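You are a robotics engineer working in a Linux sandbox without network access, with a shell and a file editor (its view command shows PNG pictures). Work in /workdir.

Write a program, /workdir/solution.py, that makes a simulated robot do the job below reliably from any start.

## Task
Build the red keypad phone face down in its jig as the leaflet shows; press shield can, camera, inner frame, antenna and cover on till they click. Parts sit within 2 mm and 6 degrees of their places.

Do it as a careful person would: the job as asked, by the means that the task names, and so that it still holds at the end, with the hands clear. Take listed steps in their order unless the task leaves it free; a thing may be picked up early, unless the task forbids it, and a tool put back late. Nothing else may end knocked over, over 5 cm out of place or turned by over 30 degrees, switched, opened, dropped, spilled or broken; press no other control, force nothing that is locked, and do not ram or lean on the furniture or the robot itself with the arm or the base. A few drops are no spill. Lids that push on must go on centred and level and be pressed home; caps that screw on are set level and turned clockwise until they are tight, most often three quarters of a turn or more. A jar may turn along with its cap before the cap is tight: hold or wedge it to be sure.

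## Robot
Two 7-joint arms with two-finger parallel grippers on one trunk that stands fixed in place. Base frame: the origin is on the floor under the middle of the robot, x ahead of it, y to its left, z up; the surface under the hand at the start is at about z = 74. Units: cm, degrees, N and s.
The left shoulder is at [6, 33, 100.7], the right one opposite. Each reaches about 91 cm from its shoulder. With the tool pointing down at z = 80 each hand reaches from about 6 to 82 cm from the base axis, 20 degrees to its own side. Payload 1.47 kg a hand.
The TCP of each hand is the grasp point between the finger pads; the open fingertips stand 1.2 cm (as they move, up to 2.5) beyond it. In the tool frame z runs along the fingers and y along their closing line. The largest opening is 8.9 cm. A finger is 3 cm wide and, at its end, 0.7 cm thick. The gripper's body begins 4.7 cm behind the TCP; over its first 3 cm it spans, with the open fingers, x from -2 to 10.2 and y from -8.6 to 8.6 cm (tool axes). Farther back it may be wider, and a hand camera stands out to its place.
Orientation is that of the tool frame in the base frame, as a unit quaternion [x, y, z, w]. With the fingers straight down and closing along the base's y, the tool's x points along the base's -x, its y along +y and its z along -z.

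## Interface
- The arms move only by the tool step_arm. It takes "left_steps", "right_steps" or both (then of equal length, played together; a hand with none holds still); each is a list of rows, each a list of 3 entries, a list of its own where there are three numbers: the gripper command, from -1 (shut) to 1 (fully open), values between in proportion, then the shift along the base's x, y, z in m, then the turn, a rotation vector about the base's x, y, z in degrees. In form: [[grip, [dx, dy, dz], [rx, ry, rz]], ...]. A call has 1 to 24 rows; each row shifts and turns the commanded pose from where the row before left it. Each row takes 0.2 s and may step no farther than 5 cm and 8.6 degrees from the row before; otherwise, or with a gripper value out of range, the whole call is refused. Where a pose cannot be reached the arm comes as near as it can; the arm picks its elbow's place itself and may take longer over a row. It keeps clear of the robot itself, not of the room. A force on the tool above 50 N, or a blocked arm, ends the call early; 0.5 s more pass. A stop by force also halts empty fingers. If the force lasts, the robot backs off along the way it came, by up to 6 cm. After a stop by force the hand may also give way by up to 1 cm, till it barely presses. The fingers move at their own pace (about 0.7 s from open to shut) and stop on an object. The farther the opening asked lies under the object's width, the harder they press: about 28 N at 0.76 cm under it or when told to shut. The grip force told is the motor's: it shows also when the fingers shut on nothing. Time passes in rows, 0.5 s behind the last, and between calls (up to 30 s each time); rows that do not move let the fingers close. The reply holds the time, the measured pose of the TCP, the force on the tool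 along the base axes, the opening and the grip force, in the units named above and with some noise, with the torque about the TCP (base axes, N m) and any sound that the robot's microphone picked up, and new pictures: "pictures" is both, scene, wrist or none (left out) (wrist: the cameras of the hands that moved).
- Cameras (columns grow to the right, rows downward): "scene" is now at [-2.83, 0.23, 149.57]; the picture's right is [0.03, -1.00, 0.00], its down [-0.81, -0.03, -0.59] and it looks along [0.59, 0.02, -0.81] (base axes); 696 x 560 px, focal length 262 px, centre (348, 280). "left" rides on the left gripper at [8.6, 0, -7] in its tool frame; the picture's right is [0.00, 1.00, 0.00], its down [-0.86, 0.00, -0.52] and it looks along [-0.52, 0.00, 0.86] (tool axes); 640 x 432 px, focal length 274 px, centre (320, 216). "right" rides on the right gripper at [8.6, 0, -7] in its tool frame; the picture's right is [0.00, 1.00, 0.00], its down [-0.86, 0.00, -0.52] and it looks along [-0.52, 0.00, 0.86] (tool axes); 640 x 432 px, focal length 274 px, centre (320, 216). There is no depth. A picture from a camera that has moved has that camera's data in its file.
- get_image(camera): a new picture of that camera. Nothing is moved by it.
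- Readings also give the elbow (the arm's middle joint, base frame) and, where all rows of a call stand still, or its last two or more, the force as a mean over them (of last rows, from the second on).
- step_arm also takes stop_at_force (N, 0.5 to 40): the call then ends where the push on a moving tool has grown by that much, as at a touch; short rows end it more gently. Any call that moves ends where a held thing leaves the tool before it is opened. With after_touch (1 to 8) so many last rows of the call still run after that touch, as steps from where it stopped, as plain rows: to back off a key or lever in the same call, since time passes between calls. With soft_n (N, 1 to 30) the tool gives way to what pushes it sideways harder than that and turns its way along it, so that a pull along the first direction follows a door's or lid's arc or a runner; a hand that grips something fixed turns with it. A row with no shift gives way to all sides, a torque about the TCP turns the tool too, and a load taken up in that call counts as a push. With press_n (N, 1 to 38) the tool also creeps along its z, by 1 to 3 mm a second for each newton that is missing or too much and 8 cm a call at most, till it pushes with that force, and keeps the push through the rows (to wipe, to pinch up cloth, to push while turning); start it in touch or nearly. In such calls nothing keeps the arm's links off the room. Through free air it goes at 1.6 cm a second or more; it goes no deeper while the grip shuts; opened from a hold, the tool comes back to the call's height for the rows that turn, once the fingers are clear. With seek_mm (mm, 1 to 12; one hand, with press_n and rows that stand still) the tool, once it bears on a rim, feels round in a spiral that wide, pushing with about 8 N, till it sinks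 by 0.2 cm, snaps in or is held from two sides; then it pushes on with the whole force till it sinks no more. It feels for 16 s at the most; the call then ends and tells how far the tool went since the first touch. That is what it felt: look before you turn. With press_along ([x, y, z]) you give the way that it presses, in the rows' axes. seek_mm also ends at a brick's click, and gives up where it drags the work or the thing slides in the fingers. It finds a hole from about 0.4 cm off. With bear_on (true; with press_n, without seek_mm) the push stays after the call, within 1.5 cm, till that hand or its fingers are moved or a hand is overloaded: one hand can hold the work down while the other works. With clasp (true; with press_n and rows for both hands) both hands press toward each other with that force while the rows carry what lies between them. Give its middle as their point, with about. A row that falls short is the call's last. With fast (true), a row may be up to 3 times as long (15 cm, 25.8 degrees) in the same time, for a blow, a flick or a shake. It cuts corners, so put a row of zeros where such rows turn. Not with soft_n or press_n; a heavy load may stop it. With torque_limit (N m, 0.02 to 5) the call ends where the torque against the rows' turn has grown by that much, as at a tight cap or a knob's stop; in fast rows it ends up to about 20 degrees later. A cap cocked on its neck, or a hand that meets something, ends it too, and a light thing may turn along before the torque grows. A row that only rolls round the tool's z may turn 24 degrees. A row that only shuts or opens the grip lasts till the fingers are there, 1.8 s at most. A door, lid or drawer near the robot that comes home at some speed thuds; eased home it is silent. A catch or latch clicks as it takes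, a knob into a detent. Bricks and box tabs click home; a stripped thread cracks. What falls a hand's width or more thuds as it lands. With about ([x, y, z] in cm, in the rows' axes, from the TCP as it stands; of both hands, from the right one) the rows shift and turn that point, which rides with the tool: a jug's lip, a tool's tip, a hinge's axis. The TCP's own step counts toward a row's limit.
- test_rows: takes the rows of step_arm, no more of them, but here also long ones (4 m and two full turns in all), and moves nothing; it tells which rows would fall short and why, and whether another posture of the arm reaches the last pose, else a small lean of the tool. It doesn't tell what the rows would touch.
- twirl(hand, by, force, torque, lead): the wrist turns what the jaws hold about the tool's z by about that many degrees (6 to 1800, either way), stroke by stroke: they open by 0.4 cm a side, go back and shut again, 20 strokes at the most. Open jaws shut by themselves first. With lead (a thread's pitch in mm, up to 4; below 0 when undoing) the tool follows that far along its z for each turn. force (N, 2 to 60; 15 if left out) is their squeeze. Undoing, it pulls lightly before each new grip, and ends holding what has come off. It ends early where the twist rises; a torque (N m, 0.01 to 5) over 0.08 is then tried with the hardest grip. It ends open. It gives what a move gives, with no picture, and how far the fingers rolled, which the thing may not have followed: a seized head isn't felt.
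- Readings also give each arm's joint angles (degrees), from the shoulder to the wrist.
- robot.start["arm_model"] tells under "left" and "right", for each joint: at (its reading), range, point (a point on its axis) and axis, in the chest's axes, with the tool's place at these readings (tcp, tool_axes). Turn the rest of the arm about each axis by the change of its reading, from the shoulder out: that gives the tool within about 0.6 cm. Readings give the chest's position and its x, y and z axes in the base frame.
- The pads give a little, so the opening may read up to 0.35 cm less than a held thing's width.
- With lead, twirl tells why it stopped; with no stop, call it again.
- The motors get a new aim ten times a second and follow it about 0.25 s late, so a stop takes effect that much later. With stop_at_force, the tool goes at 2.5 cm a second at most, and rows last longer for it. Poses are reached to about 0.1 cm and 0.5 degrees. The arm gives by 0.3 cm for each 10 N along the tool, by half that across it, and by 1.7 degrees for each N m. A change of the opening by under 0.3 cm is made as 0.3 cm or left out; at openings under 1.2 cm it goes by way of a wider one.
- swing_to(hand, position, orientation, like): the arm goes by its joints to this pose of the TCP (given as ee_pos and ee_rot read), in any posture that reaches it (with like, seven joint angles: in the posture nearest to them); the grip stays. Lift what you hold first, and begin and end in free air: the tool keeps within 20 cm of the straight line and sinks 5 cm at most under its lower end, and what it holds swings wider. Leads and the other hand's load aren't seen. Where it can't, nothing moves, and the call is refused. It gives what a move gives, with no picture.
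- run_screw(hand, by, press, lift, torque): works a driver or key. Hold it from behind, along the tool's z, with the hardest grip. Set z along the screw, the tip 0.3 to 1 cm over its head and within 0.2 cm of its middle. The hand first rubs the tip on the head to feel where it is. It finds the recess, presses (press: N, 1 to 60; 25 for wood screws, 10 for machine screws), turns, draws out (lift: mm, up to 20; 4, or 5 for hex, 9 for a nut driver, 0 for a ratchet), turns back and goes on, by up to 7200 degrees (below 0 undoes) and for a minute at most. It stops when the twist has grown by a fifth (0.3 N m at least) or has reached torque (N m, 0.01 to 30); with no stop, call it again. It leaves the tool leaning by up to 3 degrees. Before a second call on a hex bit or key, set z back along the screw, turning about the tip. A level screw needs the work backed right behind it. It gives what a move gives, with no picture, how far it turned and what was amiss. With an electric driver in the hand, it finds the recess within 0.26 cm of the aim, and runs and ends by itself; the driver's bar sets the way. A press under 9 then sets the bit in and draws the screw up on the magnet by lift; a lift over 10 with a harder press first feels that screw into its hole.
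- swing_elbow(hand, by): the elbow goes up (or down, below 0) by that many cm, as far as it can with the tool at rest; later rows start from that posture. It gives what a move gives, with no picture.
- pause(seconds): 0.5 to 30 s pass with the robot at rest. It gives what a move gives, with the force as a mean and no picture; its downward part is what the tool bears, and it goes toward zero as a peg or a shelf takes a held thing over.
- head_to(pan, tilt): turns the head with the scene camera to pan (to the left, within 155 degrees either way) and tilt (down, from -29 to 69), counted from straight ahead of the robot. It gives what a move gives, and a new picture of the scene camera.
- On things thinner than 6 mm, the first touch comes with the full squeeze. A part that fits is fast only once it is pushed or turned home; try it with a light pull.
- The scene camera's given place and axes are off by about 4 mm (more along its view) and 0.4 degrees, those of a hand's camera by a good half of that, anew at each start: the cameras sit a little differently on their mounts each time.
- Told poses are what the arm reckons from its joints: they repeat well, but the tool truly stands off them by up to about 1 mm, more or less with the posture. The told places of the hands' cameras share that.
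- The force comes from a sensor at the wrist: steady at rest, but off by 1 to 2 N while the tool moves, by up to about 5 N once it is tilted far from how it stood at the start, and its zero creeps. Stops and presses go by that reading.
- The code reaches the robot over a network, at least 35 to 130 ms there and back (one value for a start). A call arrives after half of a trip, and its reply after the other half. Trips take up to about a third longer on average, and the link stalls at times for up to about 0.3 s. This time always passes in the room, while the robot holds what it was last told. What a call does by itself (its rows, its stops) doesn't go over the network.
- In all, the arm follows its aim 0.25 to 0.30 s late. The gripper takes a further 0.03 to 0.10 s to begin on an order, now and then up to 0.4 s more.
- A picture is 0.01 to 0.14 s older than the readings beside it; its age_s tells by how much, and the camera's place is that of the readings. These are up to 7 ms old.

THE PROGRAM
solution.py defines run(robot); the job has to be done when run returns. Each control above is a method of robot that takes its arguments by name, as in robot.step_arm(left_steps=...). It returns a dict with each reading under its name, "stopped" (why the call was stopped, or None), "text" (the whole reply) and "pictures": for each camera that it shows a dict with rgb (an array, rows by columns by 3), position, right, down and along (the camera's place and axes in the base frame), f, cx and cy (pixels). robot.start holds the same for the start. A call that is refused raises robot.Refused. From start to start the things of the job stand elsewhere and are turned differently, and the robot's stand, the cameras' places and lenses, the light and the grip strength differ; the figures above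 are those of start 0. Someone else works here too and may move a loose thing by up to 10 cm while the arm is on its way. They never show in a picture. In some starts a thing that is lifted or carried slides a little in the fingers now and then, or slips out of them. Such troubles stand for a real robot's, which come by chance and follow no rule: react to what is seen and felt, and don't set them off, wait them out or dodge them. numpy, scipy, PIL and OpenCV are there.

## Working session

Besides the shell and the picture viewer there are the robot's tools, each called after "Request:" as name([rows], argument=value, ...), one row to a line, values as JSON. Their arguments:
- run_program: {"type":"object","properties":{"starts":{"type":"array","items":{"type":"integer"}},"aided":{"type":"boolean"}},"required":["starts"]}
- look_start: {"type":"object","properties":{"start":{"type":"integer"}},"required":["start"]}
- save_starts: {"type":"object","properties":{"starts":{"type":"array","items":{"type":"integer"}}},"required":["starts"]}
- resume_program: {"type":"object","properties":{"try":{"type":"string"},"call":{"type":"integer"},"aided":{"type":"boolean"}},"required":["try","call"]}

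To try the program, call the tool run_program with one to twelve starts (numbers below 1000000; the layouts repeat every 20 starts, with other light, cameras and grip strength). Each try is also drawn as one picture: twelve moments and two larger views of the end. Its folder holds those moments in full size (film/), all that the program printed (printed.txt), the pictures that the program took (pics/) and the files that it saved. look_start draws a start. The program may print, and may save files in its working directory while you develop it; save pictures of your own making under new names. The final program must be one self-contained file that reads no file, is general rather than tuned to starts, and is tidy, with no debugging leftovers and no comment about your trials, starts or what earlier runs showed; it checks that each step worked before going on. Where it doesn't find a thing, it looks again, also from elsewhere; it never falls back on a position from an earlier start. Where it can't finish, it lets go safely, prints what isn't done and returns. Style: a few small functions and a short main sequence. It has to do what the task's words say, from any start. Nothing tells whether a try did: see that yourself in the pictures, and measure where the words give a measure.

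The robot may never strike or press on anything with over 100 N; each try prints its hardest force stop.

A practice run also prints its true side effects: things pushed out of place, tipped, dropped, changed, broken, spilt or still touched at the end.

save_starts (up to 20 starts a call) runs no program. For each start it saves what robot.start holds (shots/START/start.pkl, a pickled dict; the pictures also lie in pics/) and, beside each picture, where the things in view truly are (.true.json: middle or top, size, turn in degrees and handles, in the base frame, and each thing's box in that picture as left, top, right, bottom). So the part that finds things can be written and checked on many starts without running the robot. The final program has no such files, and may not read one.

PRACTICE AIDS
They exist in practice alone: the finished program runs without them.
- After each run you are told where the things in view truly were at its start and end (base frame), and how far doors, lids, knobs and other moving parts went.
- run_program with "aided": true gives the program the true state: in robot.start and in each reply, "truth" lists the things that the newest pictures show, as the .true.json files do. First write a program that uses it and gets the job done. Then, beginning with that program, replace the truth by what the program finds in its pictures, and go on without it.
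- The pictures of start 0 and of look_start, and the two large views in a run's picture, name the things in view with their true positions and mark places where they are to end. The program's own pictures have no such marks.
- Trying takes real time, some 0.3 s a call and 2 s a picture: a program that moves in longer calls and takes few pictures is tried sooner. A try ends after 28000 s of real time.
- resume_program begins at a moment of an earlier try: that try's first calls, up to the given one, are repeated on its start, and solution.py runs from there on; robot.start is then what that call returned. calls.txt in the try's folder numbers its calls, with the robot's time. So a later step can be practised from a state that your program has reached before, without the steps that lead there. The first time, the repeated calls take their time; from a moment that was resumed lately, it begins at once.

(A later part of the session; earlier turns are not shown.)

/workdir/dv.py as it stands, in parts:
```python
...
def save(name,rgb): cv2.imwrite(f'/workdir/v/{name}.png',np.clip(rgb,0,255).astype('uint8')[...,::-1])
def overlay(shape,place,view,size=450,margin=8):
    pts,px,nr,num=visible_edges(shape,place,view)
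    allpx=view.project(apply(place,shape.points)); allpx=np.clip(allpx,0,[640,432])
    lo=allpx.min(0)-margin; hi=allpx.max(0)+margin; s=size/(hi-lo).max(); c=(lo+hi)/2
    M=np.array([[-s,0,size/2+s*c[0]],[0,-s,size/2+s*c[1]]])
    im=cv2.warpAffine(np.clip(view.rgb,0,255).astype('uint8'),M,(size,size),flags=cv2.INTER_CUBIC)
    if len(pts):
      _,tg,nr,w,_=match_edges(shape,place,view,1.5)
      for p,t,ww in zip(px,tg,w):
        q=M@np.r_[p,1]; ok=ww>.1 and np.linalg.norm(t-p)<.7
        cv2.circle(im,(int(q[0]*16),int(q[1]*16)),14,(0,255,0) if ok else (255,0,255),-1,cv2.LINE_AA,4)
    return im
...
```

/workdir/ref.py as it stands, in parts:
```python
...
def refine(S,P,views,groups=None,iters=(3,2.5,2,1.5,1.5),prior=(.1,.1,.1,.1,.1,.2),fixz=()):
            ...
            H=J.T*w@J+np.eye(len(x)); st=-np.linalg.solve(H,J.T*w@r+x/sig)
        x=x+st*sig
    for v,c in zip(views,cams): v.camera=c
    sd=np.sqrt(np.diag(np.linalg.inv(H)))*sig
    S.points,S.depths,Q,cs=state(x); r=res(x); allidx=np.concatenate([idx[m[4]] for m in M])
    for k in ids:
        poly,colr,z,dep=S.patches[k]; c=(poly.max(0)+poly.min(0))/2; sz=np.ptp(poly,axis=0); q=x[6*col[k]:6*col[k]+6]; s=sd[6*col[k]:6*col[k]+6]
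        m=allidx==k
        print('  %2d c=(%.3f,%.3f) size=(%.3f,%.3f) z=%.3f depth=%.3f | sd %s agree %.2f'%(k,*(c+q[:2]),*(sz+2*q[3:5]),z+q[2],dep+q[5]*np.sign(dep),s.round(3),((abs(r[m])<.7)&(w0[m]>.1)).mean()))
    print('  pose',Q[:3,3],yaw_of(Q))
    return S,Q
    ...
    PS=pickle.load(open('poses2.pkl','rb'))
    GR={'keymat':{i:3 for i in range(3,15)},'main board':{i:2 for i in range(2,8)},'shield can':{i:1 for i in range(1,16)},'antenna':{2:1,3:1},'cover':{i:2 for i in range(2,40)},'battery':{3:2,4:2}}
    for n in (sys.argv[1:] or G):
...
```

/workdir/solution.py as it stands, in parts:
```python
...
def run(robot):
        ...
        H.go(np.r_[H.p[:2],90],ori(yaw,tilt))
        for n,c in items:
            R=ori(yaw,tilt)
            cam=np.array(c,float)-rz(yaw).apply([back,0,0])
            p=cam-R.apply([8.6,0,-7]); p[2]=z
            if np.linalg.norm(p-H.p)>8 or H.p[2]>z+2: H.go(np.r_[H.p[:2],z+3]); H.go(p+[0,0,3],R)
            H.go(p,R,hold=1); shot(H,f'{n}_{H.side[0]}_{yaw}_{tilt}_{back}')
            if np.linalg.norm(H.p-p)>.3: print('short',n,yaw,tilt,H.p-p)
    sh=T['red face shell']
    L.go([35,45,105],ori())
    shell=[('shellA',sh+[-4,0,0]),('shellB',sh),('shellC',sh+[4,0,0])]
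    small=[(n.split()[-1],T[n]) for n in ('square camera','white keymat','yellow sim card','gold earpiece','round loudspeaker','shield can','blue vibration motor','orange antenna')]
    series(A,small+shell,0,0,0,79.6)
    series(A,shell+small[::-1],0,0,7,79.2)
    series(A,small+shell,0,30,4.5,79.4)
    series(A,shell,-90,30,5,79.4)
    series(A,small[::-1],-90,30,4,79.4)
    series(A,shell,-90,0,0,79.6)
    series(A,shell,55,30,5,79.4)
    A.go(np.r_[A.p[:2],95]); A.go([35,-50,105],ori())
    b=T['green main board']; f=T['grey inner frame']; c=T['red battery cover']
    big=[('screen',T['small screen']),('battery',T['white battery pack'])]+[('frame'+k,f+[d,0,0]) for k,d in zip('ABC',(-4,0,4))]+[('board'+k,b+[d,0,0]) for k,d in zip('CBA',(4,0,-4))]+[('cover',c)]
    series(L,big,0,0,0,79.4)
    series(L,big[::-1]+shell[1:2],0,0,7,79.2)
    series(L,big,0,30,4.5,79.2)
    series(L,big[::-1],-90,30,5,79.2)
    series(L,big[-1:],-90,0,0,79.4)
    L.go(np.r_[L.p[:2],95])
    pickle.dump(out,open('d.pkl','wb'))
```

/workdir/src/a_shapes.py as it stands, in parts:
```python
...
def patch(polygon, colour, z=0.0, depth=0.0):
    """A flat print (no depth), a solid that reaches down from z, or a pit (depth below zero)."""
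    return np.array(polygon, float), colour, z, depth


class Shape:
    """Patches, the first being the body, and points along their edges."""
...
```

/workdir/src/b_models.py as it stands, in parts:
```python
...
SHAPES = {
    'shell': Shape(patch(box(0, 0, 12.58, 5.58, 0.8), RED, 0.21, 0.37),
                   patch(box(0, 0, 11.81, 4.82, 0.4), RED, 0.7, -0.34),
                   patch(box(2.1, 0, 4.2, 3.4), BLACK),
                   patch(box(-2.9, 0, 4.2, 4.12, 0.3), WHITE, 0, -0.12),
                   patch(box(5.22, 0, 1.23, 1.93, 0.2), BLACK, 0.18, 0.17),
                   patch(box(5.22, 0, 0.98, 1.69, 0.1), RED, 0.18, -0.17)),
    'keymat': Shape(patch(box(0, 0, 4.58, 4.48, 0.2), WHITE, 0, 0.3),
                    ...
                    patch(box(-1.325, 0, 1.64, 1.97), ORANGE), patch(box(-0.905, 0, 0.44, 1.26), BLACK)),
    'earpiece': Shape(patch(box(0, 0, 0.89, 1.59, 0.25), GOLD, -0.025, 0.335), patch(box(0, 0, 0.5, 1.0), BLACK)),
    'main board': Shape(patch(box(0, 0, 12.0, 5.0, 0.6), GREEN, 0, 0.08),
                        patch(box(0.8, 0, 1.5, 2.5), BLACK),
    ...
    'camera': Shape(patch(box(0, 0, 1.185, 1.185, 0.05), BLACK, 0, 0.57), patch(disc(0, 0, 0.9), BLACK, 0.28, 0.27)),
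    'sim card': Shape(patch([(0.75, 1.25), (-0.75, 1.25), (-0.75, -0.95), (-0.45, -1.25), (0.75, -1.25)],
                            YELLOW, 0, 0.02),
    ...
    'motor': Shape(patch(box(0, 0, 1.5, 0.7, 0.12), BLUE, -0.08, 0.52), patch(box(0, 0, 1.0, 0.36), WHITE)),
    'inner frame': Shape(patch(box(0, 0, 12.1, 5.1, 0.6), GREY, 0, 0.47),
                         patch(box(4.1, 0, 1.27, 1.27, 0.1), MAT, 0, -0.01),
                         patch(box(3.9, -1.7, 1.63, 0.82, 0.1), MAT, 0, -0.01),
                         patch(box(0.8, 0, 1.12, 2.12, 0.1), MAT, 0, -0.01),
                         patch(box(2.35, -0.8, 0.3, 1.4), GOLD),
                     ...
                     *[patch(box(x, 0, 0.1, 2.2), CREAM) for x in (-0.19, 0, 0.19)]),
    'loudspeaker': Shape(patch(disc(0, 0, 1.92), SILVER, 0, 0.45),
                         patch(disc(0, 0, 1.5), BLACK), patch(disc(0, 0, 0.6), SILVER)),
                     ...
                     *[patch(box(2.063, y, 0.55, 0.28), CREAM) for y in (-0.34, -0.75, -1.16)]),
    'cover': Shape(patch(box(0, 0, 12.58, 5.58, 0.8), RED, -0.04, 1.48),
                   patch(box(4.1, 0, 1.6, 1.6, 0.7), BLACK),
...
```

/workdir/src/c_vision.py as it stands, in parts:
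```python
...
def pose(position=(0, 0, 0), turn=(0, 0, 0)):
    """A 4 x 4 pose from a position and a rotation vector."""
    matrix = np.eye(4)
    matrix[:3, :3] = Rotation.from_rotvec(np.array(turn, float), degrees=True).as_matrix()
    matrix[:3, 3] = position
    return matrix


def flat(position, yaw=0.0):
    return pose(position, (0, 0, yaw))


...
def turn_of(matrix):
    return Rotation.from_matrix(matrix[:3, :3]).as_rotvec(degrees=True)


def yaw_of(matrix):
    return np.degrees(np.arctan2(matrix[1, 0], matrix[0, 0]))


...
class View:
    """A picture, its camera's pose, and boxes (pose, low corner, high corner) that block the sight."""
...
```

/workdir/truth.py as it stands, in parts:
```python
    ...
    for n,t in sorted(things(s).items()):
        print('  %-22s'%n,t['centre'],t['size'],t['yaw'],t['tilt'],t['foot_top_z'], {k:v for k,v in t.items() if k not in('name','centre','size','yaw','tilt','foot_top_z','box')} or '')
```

View /workdir/v/a.png

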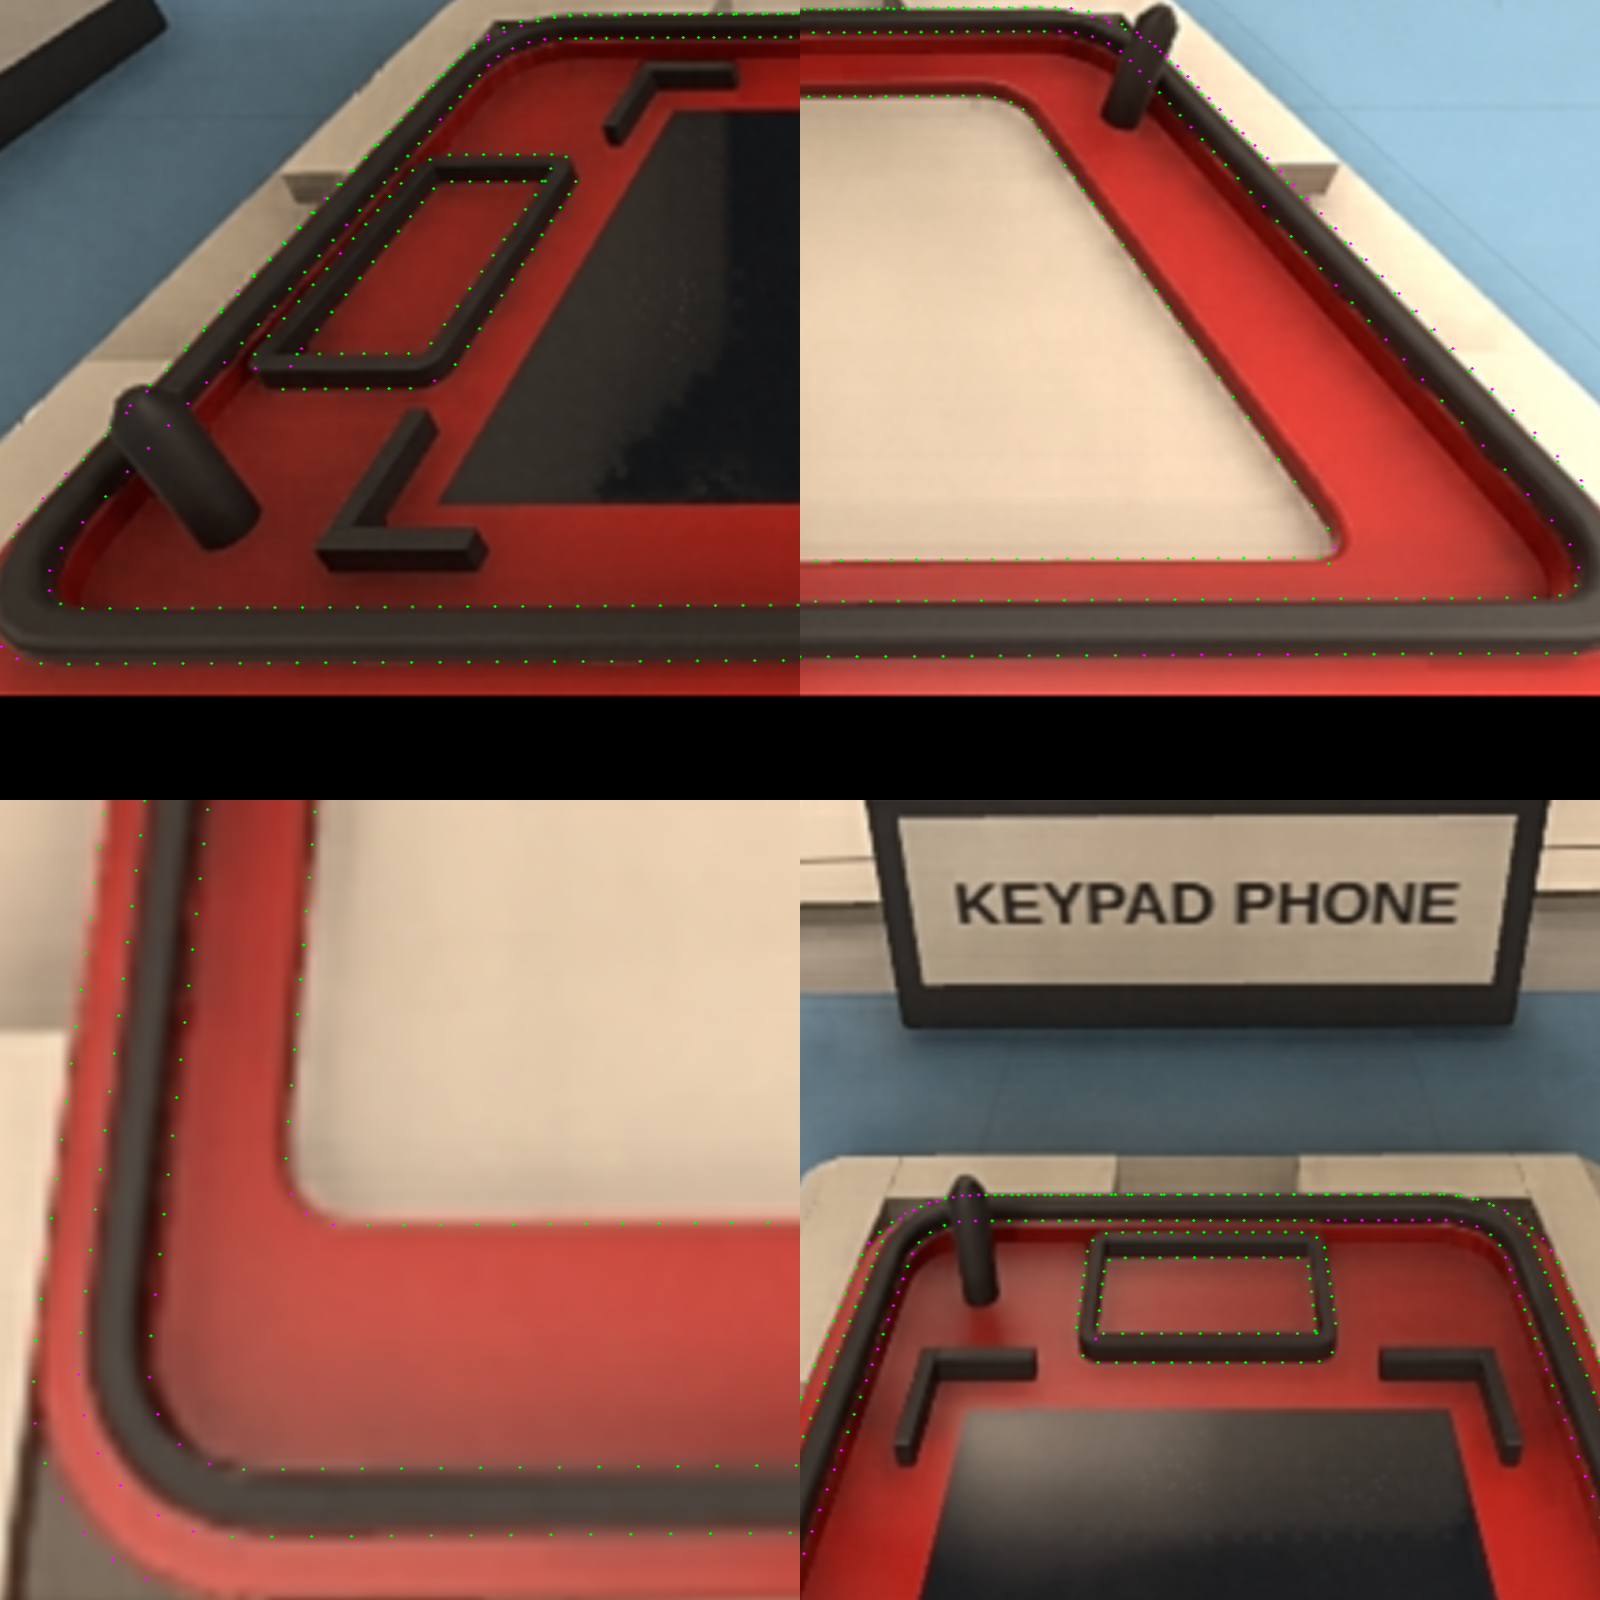

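```bash
cd /workdir; python - <<'E'
s=open('src/b_models.py').read()
s=s.replace("""patch(box(0, 0, 12.58, 5.58, 0.8), RED, 0.21, 0.37),
                   patch(box(0, 0, 11.81, 4.82, 0.4), RED, 0.7, -0.34),""","""patch(box(0, 0, 12.58, 5.58, 0.95), RED, 0.21, 0.39),
                   patch(box(0, 0, 12.19, 5.19, 0.75), RED, 0.365, 0.15),""")
s=s.replace("patch(box(-2.9, 0, 4.2, 4.12, 0.3), WHITE, 0, -0.12)","patch(box(-2.9, 0, 4.19, 4.22, 0.35), WHITE, -0.05, -0.13)")
s=s.replace("'cover': Shape(patch(box(0, 0, 12.58, 5.58, 0.8)","'cover': Shape(patch(box(0, 0, 12.58, 5.58, 0.95)")
s=s.replace("box(0, 0, 12.0, 5.0, 0.6)","box(0, 0, 12.0, 5.0, 0.65)").replace("box(0, 0, 12.1, 5.1, 0.6)","box(0, 0, 12.1, 5.1, 0.7)")
open('src/b_models.py','w').write(s)
E
python t1.py | egrep "shell|cover|board|frame"; python ref.py shell
cat > src/d_hand.py <<'E'


# ---------------------------------------------------------------- a hand

WIDEST = 8.9
FLIP = pose(turn=(0, 180, 0))


def finger_length(gap):
    """How far the fingertips stand beyond the TCP."""
    return np.interp(gap, (0, 2, 3, 4, 5, 5.6, 7, 8.9), (2.5, 2.55, 2.52, 2.45, 2.33, 2.24, 1.92, 1.25))


def raised(place, by):
    return pose((0, 0, by)) @ place


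def wrist_terms(place):
    """Position, yaw within the wrist's range, and lean."""
    yaw = (yaw_of(place) + 280) % 360 - 280
    return np.r_[place[:3, 3], yaw, turn_of(flat((0, 0, 0), -yaw) @ place)]


class Hand:
    """An arm. Its place is the TCP's pose, with z up the fingers and x away from the camera."""

    def __init__(self, robot, side):
        self.robot, self.side = robot, side
        self.shoulder = np.array([6, 33 if side == 'left' else -33])
        self.mount, self.opening = np.eye(4), WIDEST
        self.read(robot.start)

    def read(self, reply):
        turn = Rotation.from_quat(reply[self.side + '_ee_rot']).as_rotvec(degrees=True)
        self.place = pose(reply[self.side + '_ee_pos'], turn) @ FLIP
        self.gap = reply[self.side + '_finger_gap']
        return reply

    def rows(self, targets, stride):
        """Rows that lead from the present place through the targets."""
        rows, before = [], self.place
        for target in targets:
            one, other = wrist_terms(before), wrist_terms(target)
            count = 1 + int(max(np.linalg.norm((other - one)[:3]) / stride, np.linalg.norm((other - one)[3:]) / 8))
            for terms in np.linspace(one, other, count + 1)[1:]:
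                place = flat(terms[:3], terms[3]) @ pose(turn=terms[4:])
                rows.append([2 * self.opening / WIDEST - 1, list((place - before)[:3, 3] / 100),
                             list(turn_of(place @ inv(before)))])
                before = place
        return rows

    def move(self, *targets, stride=4.0, **options):
        rows = self.rows(targets, stride)
        for first in range(0, len(rows), 24):
            reply = self.read(self.robot.step_arm(**{self.side + '_steps': rows[first:first + 24]}, **options))
            if reply['stopped']:
                break
        return reply

    def grip(self, opening):
        self.opening = np.clip(opening, 0, WIDEST)
        return self.move(self.place)

    def settle(self, target, within=0.02, tries=12):
        """Lands on the target again and again, until it is hit that closely."""
        self.move(target)
        for attempt in range(tries):
            miss = (target - self.place)[:3, 3]
            if np.abs(miss / (1, 1, 2)).max() <= within * (1 + attempt / tries):
                break
            self.move(raised(target, 0.3), target)

    def look(self):
        """A view from the hand's camera, in which the fingers block the sight."""
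        tip, half = finger_length(self.gap), self.gap / 2
        blinds = [(self.place, np.array([-3, -9, 4.5]), np.array([3, 9, 20]))]
        for side in (self.place, self.place @ flat((0, 0, 0), 180)):
            blinds += [(side, np.array([-1.6, half - 0.1, -tip - 0.1]), np.array([1.6, half + 0.9, 3])),
                       (side, np.array([-1.6, half, 1.5 - tip]), np.array([1.6, half + 1.6, 6])),
                       (side, np.array([-1.8, half - 1, 4 - tip]), np.array([1.8, 9, 6]))]
        return View(self.robot.get_image(camera=self.side)['pictures'][self.side], self.mount, blinds)
E
cat > exp1.py <<'E'
np.set_printoptions(precision=3,suppress=True,linewidth=200)
TRUE={'keymat':'white keymat','screen':'small screen','earpiece':'gold earpiece','main board':'green main board','shield can':'shield can','camera':'square camera','sim card':'yellow sim card','motor':'blue vibration motor','inner frame':'grey inner frame','antenna':'orange antenna','loudspeaker':'round loudspeaker','battery':'white battery pack','cover':'red battery cover','shell':'red face shell'}
# name, base, seat, yaw, offset, depth, height of release, press
STEPS=[('keymat','shell',(-2.9,0,.3),0,(0,0),.15,.26,0),
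('screen','shell',(2.1,0,.33),-90,(0,0),.15,.15,0),
('earpiece','shell',(5.22,0,.37),0,(-.95,0),.15,.14,0),
('main board','shell',(0,0,.48),0,(0,0),.17,.1,0),
('shield can','main board',(-3.8,0,.3),0,(0,0),.18,0,1),
('camera','main board',(4.1,0,.59),0,(0,0),.25,0,1),
('sim card','main board',(.8,0,.09),0,(0,0),.13,.23,0),
('motor','main board',(3.9,-1.7,.65),-90,(0,-.6),.3,0,0),
('inner frame','main board',(0,0,.5),0,(0,0),.35,0,1),
('antenna','inner frame',(5.36,-.36,.45),0,(0,0),.22,0,1),
('loudspeaker','inner frame',(-4.4,.4,.42),0,(0,0),.16,0,0),
('battery','inner frame',(.05,0,.5),0,(0,0),.3,0,0),
('cover','inner frame',(0,0,.77),0,(0,0),.8,0,1)]
N=[0]
def show(tag,shape,place,views):
    N[0]+=1
    cv2.imwrite('o%02d_%s.png'%(N[0],tag.replace(' ','_')),np.hstack([overlay(shape,place,v) for v in views])[...,::-1])
def fmt(P): return '%s turn %s'%(P[:3,3],turn_of(P).round(2))
def rough(robot,name):
    t=[t for t in robot.start['truth'] if t['name']==TRUE[name]][0]
    z=t['foot_top_z'][0]-SHAPES[name].low[2]
    return flat((*t['centre'][:2],z),t['yaw']+90)
def hover(place,h=5.5): return raised(flat(place[:3,3],yaw_of(place)),h)
def travel(hand,target):
    z=max(82.5,target[2,3]); a=hand.place.copy(); a[2,3]=max(a[2,3],z); b=target.copy(); b[2,3]=z
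    return hand.move(a,b,target)
def pair(hand,above,extra=lambda:[]):
    side=min((above@pose((0,s,0)) for s in (6,-6)),key=lambda p:np.linalg.norm(p[:2,3]-hand.shoulder))
    travel(hand,side); v=[hand.look()]; v[-1].blinds+=extra(); hand.move(above); v.append(hand.look()); v[-1].blinds+=extra()
    return v
def calibrate(hand,shell):
    views=[]
    for x,y,yaw in ((0,4,0),(0,-4,0),(4,0,0),(-3,-3,-90),(3,-3,-90)):
        travel(hand,flat(shell[:3,3]+(x,y,5.5),yaw)); views.append(hand.look())
    S=SHAPES['shell']
    shell,q,m=fit(S,shell,views,(.5,.5,.5,0,0,3),(.25,.25,.25,.3,.3,.3),span=14)
    hand.mount=m
    for v in views: v.camera=v.told@m
    shell,q,m=fit(S,shell,views,(.5,.5,.5,0,0,3),(.1,.1,.1,.3,.3,.3)); hand.mount=hand.mount@m
    for v in views: v.camera=v.told@hand.mount
    show('cal',S,shell,views)
    print('cal',fmt(shell),q,'mount',fmt(hand.mount))
    hand.opening=4.6; travel(hand,raised(shell,.37+finger_length(4.6)+.8))
    r=hand.move(raised(hand.place,-1.6),stride=.15,stop_at_force=3)
    dz=hand.place[2,3]-finger_length(hand.gap)-.38-shell[2,3]
    print('touch',r['stopped'],hand.gap,dz)
    hand.mount=inv(views[0].told)@raised(views[0].camera,dz)
    hand.move(raised(hand.place,3)); hand.opening=WIDEST
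    return raised(shell,dz)
def park(hand): travel(hand,flat((32,hand.shoulder[1]*1.3,98)))
def run(robot):
    L,R=Hand(robot,'left'),Hand(robot,'right')
    park(L); sh=calibrate(R,rough(robot,'shell')); park(R); shl=calibrate(L,sh)
    cur=L; placed={'shell':np.eye(4)}; shell={'left':shl,'right':sh}
    for name,base,seat,yaw,off,depth,drop,press in STEPS:
        S=SHAPES[name]; P=rough(robot,name); print('=====',name)
        if name=='camera': P=flat(P[:3,3],(yaw_of(P)+45)%90-45)
        hand=L if P[1,3]>sh[1,3] else R
        if hand is not cur: park(cur); cur=hand
        width=S.size[1 if yaw==0 else 0]
        G=flat((*off,finger_length(width-.2)-depth),yaw)
        hand.opening=WIDEST
        views=pair(hand,hover(P@G,3))
        P,q,_=fit(S,P,views,(.5,.5,.5,0,0,0 if name=='loudspeaker' else 4),span=10); print('found',fmt(P),q); show('found '+name,S,P,views)
        hand.opening=min(width+1.2,WIDEST); hand.move(raised(P@G,1.2)); hand.grip(hand.opening); hand.settle(P@G,.04)
        H=inv(hand.place)@P
        r=hand.grip(width-.8); print('gap',hand.gap,width,r[hand.side+'_finger_force'],r[hand.side+'_force'],'moved',fmt(inv(hand.place)@P),'was',fmt(H))
        hand.move(raised(hand.place,3),stride=1); v=hand.look()
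        H1,q,_=fit(S,hand.place@H,[v],(.05,.05,.02,0,0,0 if name=='loudspeaker' else 1),span=4); show('held '+name,S,H1,[v]); H1=inv(hand.place)@H1; print('held',fmt(H1),q)
        H2,q,_=fit(S,hand.place@H1,[v],(.2,.2,.2,2,2,0 if name=='loudspeaker' else 1)); print('held free',fmt(inv(hand.place)@H2),q)
        B=shell[hand.side]@placed[base]; seat=flat(seat)
        def extra(): return [(hand.place@H1,S.low-.1,S.high+.1)]+[(shell[hand.side]@p,SHAPES[n].low-.1,SHAPES[n].high+.1) for n,p in placed.items() if list(placed).index(n)>list(placed).index(base)]
        views=pair(hand,raised(B@seat@inv(H1),2.5),extra)
        B2,q,_=fit(SHAPES[base],B,views,(.1,.1,.1,0,0,.5),span=3); print('base',fmt(inv(B)@B2),q); show('base '+name,SHAPES[base],B2,views)
        H3,q,_=fit(S,hand.place@H1,[View.bare(views[1])],(.05,.05,.02,0,0,0 if name=='loudspeaker' else 1),span=4); H3=inv(hand.place)@H3; print('held again',fmt(H3),q)
        T=B2@seat@inv(H3)
        hand.settle(raised(T,max(drop,.35 if drop<.2 else 0)))
        print('hover',fmt(inv(B2@seat)@hand.place@H3))
        if drop<.2:
            r=hand.move(raised(T,-.3),stride=.15,stop_at_force=4); print('down',r['stopped'],fmt(inv(B2@seat)@hand.place@H3),r[hand.side+'_force'])
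        if press:
            r=hand.move(*[hand.place]*8,press_n=20); print('press',r['text'][:400],fmt(inv(B2@seat)@hand.place@H3))
        r=hand.grip(width+.4); print('open',hand.gap,r[hand.side+'_force'],[l for l in r['text'].split('\n') if 'sound' in l or 'hear' in l])
        hand.move(raised(hand.place,2),stride=.7); hand.opening=WIDEST
        views=pair(hand,hover(B2@seat,5))
        Q,q,_=fit(S,B2@seat,views,(.3,.3,.3,5,5,0 if name=='loudspeaker' else 4),span=8); print('RESULT',name,fmt(inv(B2@seat)@Q),q); show('done '+name,S,Q,views)
        placed[name]=placed[base]@seat
    park(cur)
def bare(v):
    import copy
    v=copy.copy(v); v.blinds=v.blinds[:7]; return v
View.bare=staticmethod(bare)
E
cat > build.py <<'E'
import sys,glob,re
src=''.join(open(f).read() for f in sorted(glob.glob('/workdir/src/[a-%s]_*.py'%(sys.argv[1]))))
if len(sys.argv)>2:
    d=open('/workdir/dv.py').read(); src+='\n'+d[d.index('def overlay'):d.index('def tip')]
    for f in sys.argv[2:]: src+=open(f).read()
open('/workdir/solution.py','w').write(src)
E
python build.py d exp1.py; python -c "import solution"
```

```text
shell 16 [48.948 -6.026 75.328] 0.03 0.84 1.06
main board 10 [49.479 12.524 75.443] 0.01 0.9 0.34
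inner frame 8 [55.071  6.98  75.104] 3.32 0.88 0.21
cover 6 [46.368 26.012 76.138] -90.2 0.99 0.16
shell 16
   0 c=(-0.000,-0.000) size=(12.581,5.579) z=0.210 depth=0.403 | sd [0.    0.    0.    0.003 0.002 0.005] agree 0.79
   1 c=(0.007,0.002) size=(12.190,5.182) z=0.364 depth=0.152 | sd [0.002 0.001 0.002 0.003 0.001 0.004] agree 0.95
   2 c=(2.105,0.003) size=(4.194,3.393) z=-0.004 depth=0.000 | sd [0.002 0.001 0.002 0.001 0.001 0.2  ] agree 0.97
   3 c=(-2.896,0.003) size=(4.174,4.433) z=-0.055 depth=-0.129 | sd [0.002 0.001 0.004 0.001 0.002 0.005] agree 0.98
   4 c=(5.225,0.004) size=(1.230,1.932) z=0.173 depth=0.163 | sd [0.003 0.002 0.005 0.003 0.002 0.006] agree 0.92
   5 c=(5.222,0.003) size=(0.987,1.710) z=0.174 depth=-0.162 | sd [0.003 0.002 0.005 0.003 0.002 0.006] agree 0.88
  pose [48.942 -6.028 75.333] 0.018704981385786402
```

```bash
cd /workdir; sed -i 's/\*(sz+2\*q\[3:5\])/*(sz+2*q[3:5]*(-1 if dep<0 else 1))/' ref.py; python - <<'E'
s=open('src/b_models.py').read()
s=s.replace("4.19, 4.22, 0.35","4.2, 4.0, 0.35").replace("0.98, 1.69, 0.1","0.98, 1.68, 0.1").replace("1.27, 1.27, 0.1","1.3, 1.3, 0.1").replace("1.63, 0.82, 0.1","1.65, 0.86, 0.1").replace("1.12, 2.12, 0.1","1.2, 2.2, 0.1")
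open('src/b_models.py','w').write(s)
E
python ref.py shell "inner frame" cover;  python build.py d exp1.py
```

```text
shell 16
   0 c=(-0.000,-0.000) size=(12.579,5.579) z=0.210 depth=0.403 | sd [0.    0.    0.    0.003 0.002 0.005] agree 0.79
   1 c=(0.007,0.002) size=(12.188,5.181) z=0.364 depth=0.152 | sd [0.002 0.001 0.002 0.003 0.001 0.004] agree 0.95
   2 c=(2.104,0.003) size=(4.194,3.393) z=-0.004 depth=0.000 | sd [0.002 0.001 0.002 0.001 0.001 0.2  ] agree 0.97
   3 c=(-2.896,0.003) size=(4.208,4.008) z=-0.054 depth=-0.130 | sd [0.002 0.001 0.004 0.002 0.002 0.005] agree 0.97
   4 c=(5.224,0.004) size=(1.230,1.932) z=0.174 depth=0.163 | sd [0.003 0.002 0.005 0.003 0.002 0.006] agree 0.92
   5 c=(5.222,0.003) size=(0.973,1.670) z=0.175 depth=-0.162 | sd [0.003 0.002 0.005 0.003 0.002 0.006] agree 0.88
  pose [48.941 -6.028 75.334] 0.018345165722885373
inner frame 8
   0 c=(-0.000,0.000) size=(12.104,5.098) z=0.000 depth=0.462 | sd [0.    0.    0.    0.005 0.002 0.007] agree 0.94
   1 c=(4.100,-0.004) size=(1.287,1.292) z=-0.008 depth=-0.007 | sd [0.007 0.003 0.008 0.006 0.004 0.011] agree 0.99
   2 c=(3.897,-1.702) size=(1.652,0.859) z=0.002 depth=-0.020 | sd [0.008 0.003 0.008 0.007 0.003 0.01 ] agree 0.90
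   3 c=(0.803,-0.003) size=(1.197,2.194) z=-0.004 depth=-0.009 | sd [0.005 0.003 0.006 0.003 0.003 0.007] agree 1.00
   4 c=(2.353,-0.804) size=(0.308,1.409) z=-0.003 depth=0.000 | sd [0.007 0.006 0.006 0.003 0.006 0.2  ] agree 1.00
   5 c=(5.303,1.794) size=(0.333,0.336) z=-0.015 depth=0.000 | sd [0.013 0.007 0.01  0.01  0.008 0.2  ] agree 1.00
   6 c=(-5.597,-1.501) size=(0.352,0.351) z=0.002 depth=0.000 | sd [0.007 0.006 0.008 0.005 0.006 0.2  ] agree 1.00
  pose [55.071  6.983 75.105] 3.3239873931466515
cover 6
   0 c=(0.000,-0.000) size=(12.566,5.575) z=-0.040 depth=1.493 | sd [0.    0.    0.    0.005 0.002 0.013] agree 1.00
   1 c=(4.099,-0.002) size=(1.602,1.595) z=-0.002 depth=0.000 | sd [0.005 0.003 0.005 0.003 0.003 0.2  ] agree 1.00
   2 c=(-4.702,-0.192) size=(0.109,0.111) z=-0.008 depth=0.000 | sd [0.003 0.002 0.003 0.001 0.001 0.2  ] agree 1.00
  pose [46.365 26.011 76.144] -90.15985287019853
```

Request:
run_program(starts=[2], aided=true)

```text
start 2: the program ran to its end; ended at 485 s after 440 calls; force stops 0; side effects: none; picture: runs/007_start2/film.png
truly, at the start (base frame, cm): gold earpiece middle [47.0, -24.5, 75.5], turned -90.0 degrees; small screen middle [36.0, 12.5, 75.5], turned -90.0 degrees; white keymat middle [38.0, -16.5, 75.5], turned -90.0 degrees; green main board middle [49.5, 12.5, 75.5], turned -90.0 degrees; blue vibration motor middle [54.0, -24.5, 75.6], turned -90.0 degrees; yellow sim card middle [39.5, -25.0, 75.3], turned -90.0 degrees; round loudspeaker middle [47.0, -16.5, 75.5], turned -90.0 degrees; white battery pack middle [36.0, 4.0, 75.5], turned -90.0 degrees; shield can middle [54.0, -16.5, 75.2], turned -90.0 degrees; square camera middle [33.7, -8.9, 75.0], turned -37.0 degrees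; grey inner frame middle [49.5, 4.0, 75.0], turned -90.0 degrees; orange antenna middle [54.0, -32.0, 75.5], turned -90.0 degrees; red battery cover middle [46.4, 26.0, 75.4], turned 180.0 degrees; red face shell middle [49.0, -6.0, 75.9], turned -90.0 degrees; blue job board middle [45.0, -6.0, 75.9], turned -90.0 degrees; keypad phone leaflet middle [73.6, 4.4, 87.3], turned -88.0 degrees
truly, at the end (base frame, cm): gold earpiece middle [47.0, -24.5, 75.5], turned -90.0 degrees; small screen middle [36.0, 12.5, 75.5], turned -90.0 degrees; white keymat middle [38.0, -16.4, 75.5], turned -90.0 degrees; green main board middle [49.5, 12.1, 75.5], turned -90.0 degrees; blue vibration motor middle [52.7, -7.6, 75.7], turned -91.0 degrees; yellow sim card middle [39.6, -25.4, 75.3], turned -89.0 degrees; round loudspeaker middle [44.6, -5.6, 76.8], turned -91.0 degrees; white battery pack middle [49.1, -6.0, 76.9], turned -90.0 degrees; shield can middle [54.0, -16.2, 75.2], turned -91.0 degrees; square camera middle [53.0, -6.1, 75.8], turned 0.0 degrees; grey inner frame middle [49.0, -6.0, 76.4], turned -90.0 degrees; orange antenna middle [54.1, -31.8, 75.5], turned -89.0 degrees; red battery cover middle [46.4, 26.0, 75.4], turned 180.0 degrees; white usb lead middle [53.7, 55.3, 74.2]
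own stopped in row 5 (right hand): the force on the tool changed by as much as was asked; the commanded pose now lies on the row's line, as far along as the tool got [0.065 0.053 0.086] turn [ 0.11 -0.23  0.04] [0.0, -0.3, 4.3]
open 2.27 [0.1, 0.4, -0.1] []
RESULT loudspeaker [ 0.094 -0.01   0.002] turn [-0.31  0.11 -0.  ] 0.910377358490566
===== battery
found [35.981  4.051 75.734] turn [ 0.    0.   -0.18] 0.9528301886792453
gap 3.61 3.58 27.2 [0.2, 0.2, 0.6] moved [-0.033  0.011 -2.246] turn [-0.    0.11  0.28] was [-0.033  0.011 -2.246] turn [-0.    0.11 -0.3 ]
held [ 0.024  0.051 -2.235] turn [ 0.    0.11 -0.03] 0.8597285067873304
held free [ 0.036  0.048 -2.246] turn [ 0.65 -0.09  0.09] 0.8416289592760181
base [-0.002 -0.002  0.163] turn [ 0.    0.   -0.21] 0.9065420560747663
held again [-0.037  0.064 -2.243] turn [ 0.    0.11 -0.05] 0.9497716894977168
hover [-0.017 -0.004  0.287] turn [ 0.12 -0.34  0.39]
down stopped in row 4 (left hand): the force on the tool changed by as much as was asked; the commanded pose now lies on the row's line, as far along as the tool got [ 0.006 -0.043  0.247] turn [ 0.11  0.11 -0.19] [0.0, 0.2, 0.6]
open 4.0 [0.2, 0.3, 0.3] []
RESULT battery [ 0.178 -0.107  0.014] turn [-1.28 -0.23 -0.78] 0.9163265306122449
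===== cover
found [46.425 26.045 76.046] turn [ -0.    -0.   -90.31] 0.9967532467532467
gap 4.79 5.58 0.1 [-0.4, 0.2, -0.1] moved [-5.183  6.387 -6.43 ] turn [ -0.16  -0.   -19.59] was [-5.183  6.387 -6.43 ] turn [ -0.16  -0.   -19.59]
held [-5.3    6.037 -6.449] turn [ -0.16  -0.   -19.58] 0.1475054229934924
held free [-5.327  6.06  -6.6  ] turn [  0.46  -1.04 -19.9 ] 0.175704989154013
base [-0.096 -0.012  0.369] turn [0.   0.   0.02] 0.8885542168674698
held again [-5.491  5.805 -6.466] turn [ -0.16  -0.   -19.41] 0.16812227074235808
hover [ 0.027 -0.006  0.397] turn [-0.05 -0.01 -0.1 ]
down None [ 0.04  -0.01  -0.323] turn [-0.05 -0.01  0.02] [-0.1, 0.3, 0.1]
press clock: 475.9
left_ee_pos: [56.01, -9.62, 78.83]
left_ee_rot: [-0.168, 0.986, 0.005, 0.001]
left_force: [-0.3, 0.1, 0.6]
left_mean force: [-0.01, 0.11, 0.31]
left_wrist_torque: [-0.02, -0.04, 0.0]
left_finger_gap: 4.79
left_finger_force: 0.1
left_joint angles: [1.0, 86.9, 90.4, 70.1, -87.4, 92.0, -89.6]
left_elbow: [35.2, 27.2, 102.31]
right_ee_pos: [32.03, -42.95, 98.04]
right_ee_rot: [-0.003, 1.0 [-0.016  0.063 -5.077] turn [ 0.42 -0.04  0.02]
open 5.99 [-0.4, 0.0, 0.4] []
RESULT cover [ 0.225 -0.226 -0.378] turn [-5.02 -4.15 -0.63] 0.26666666666666666
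```

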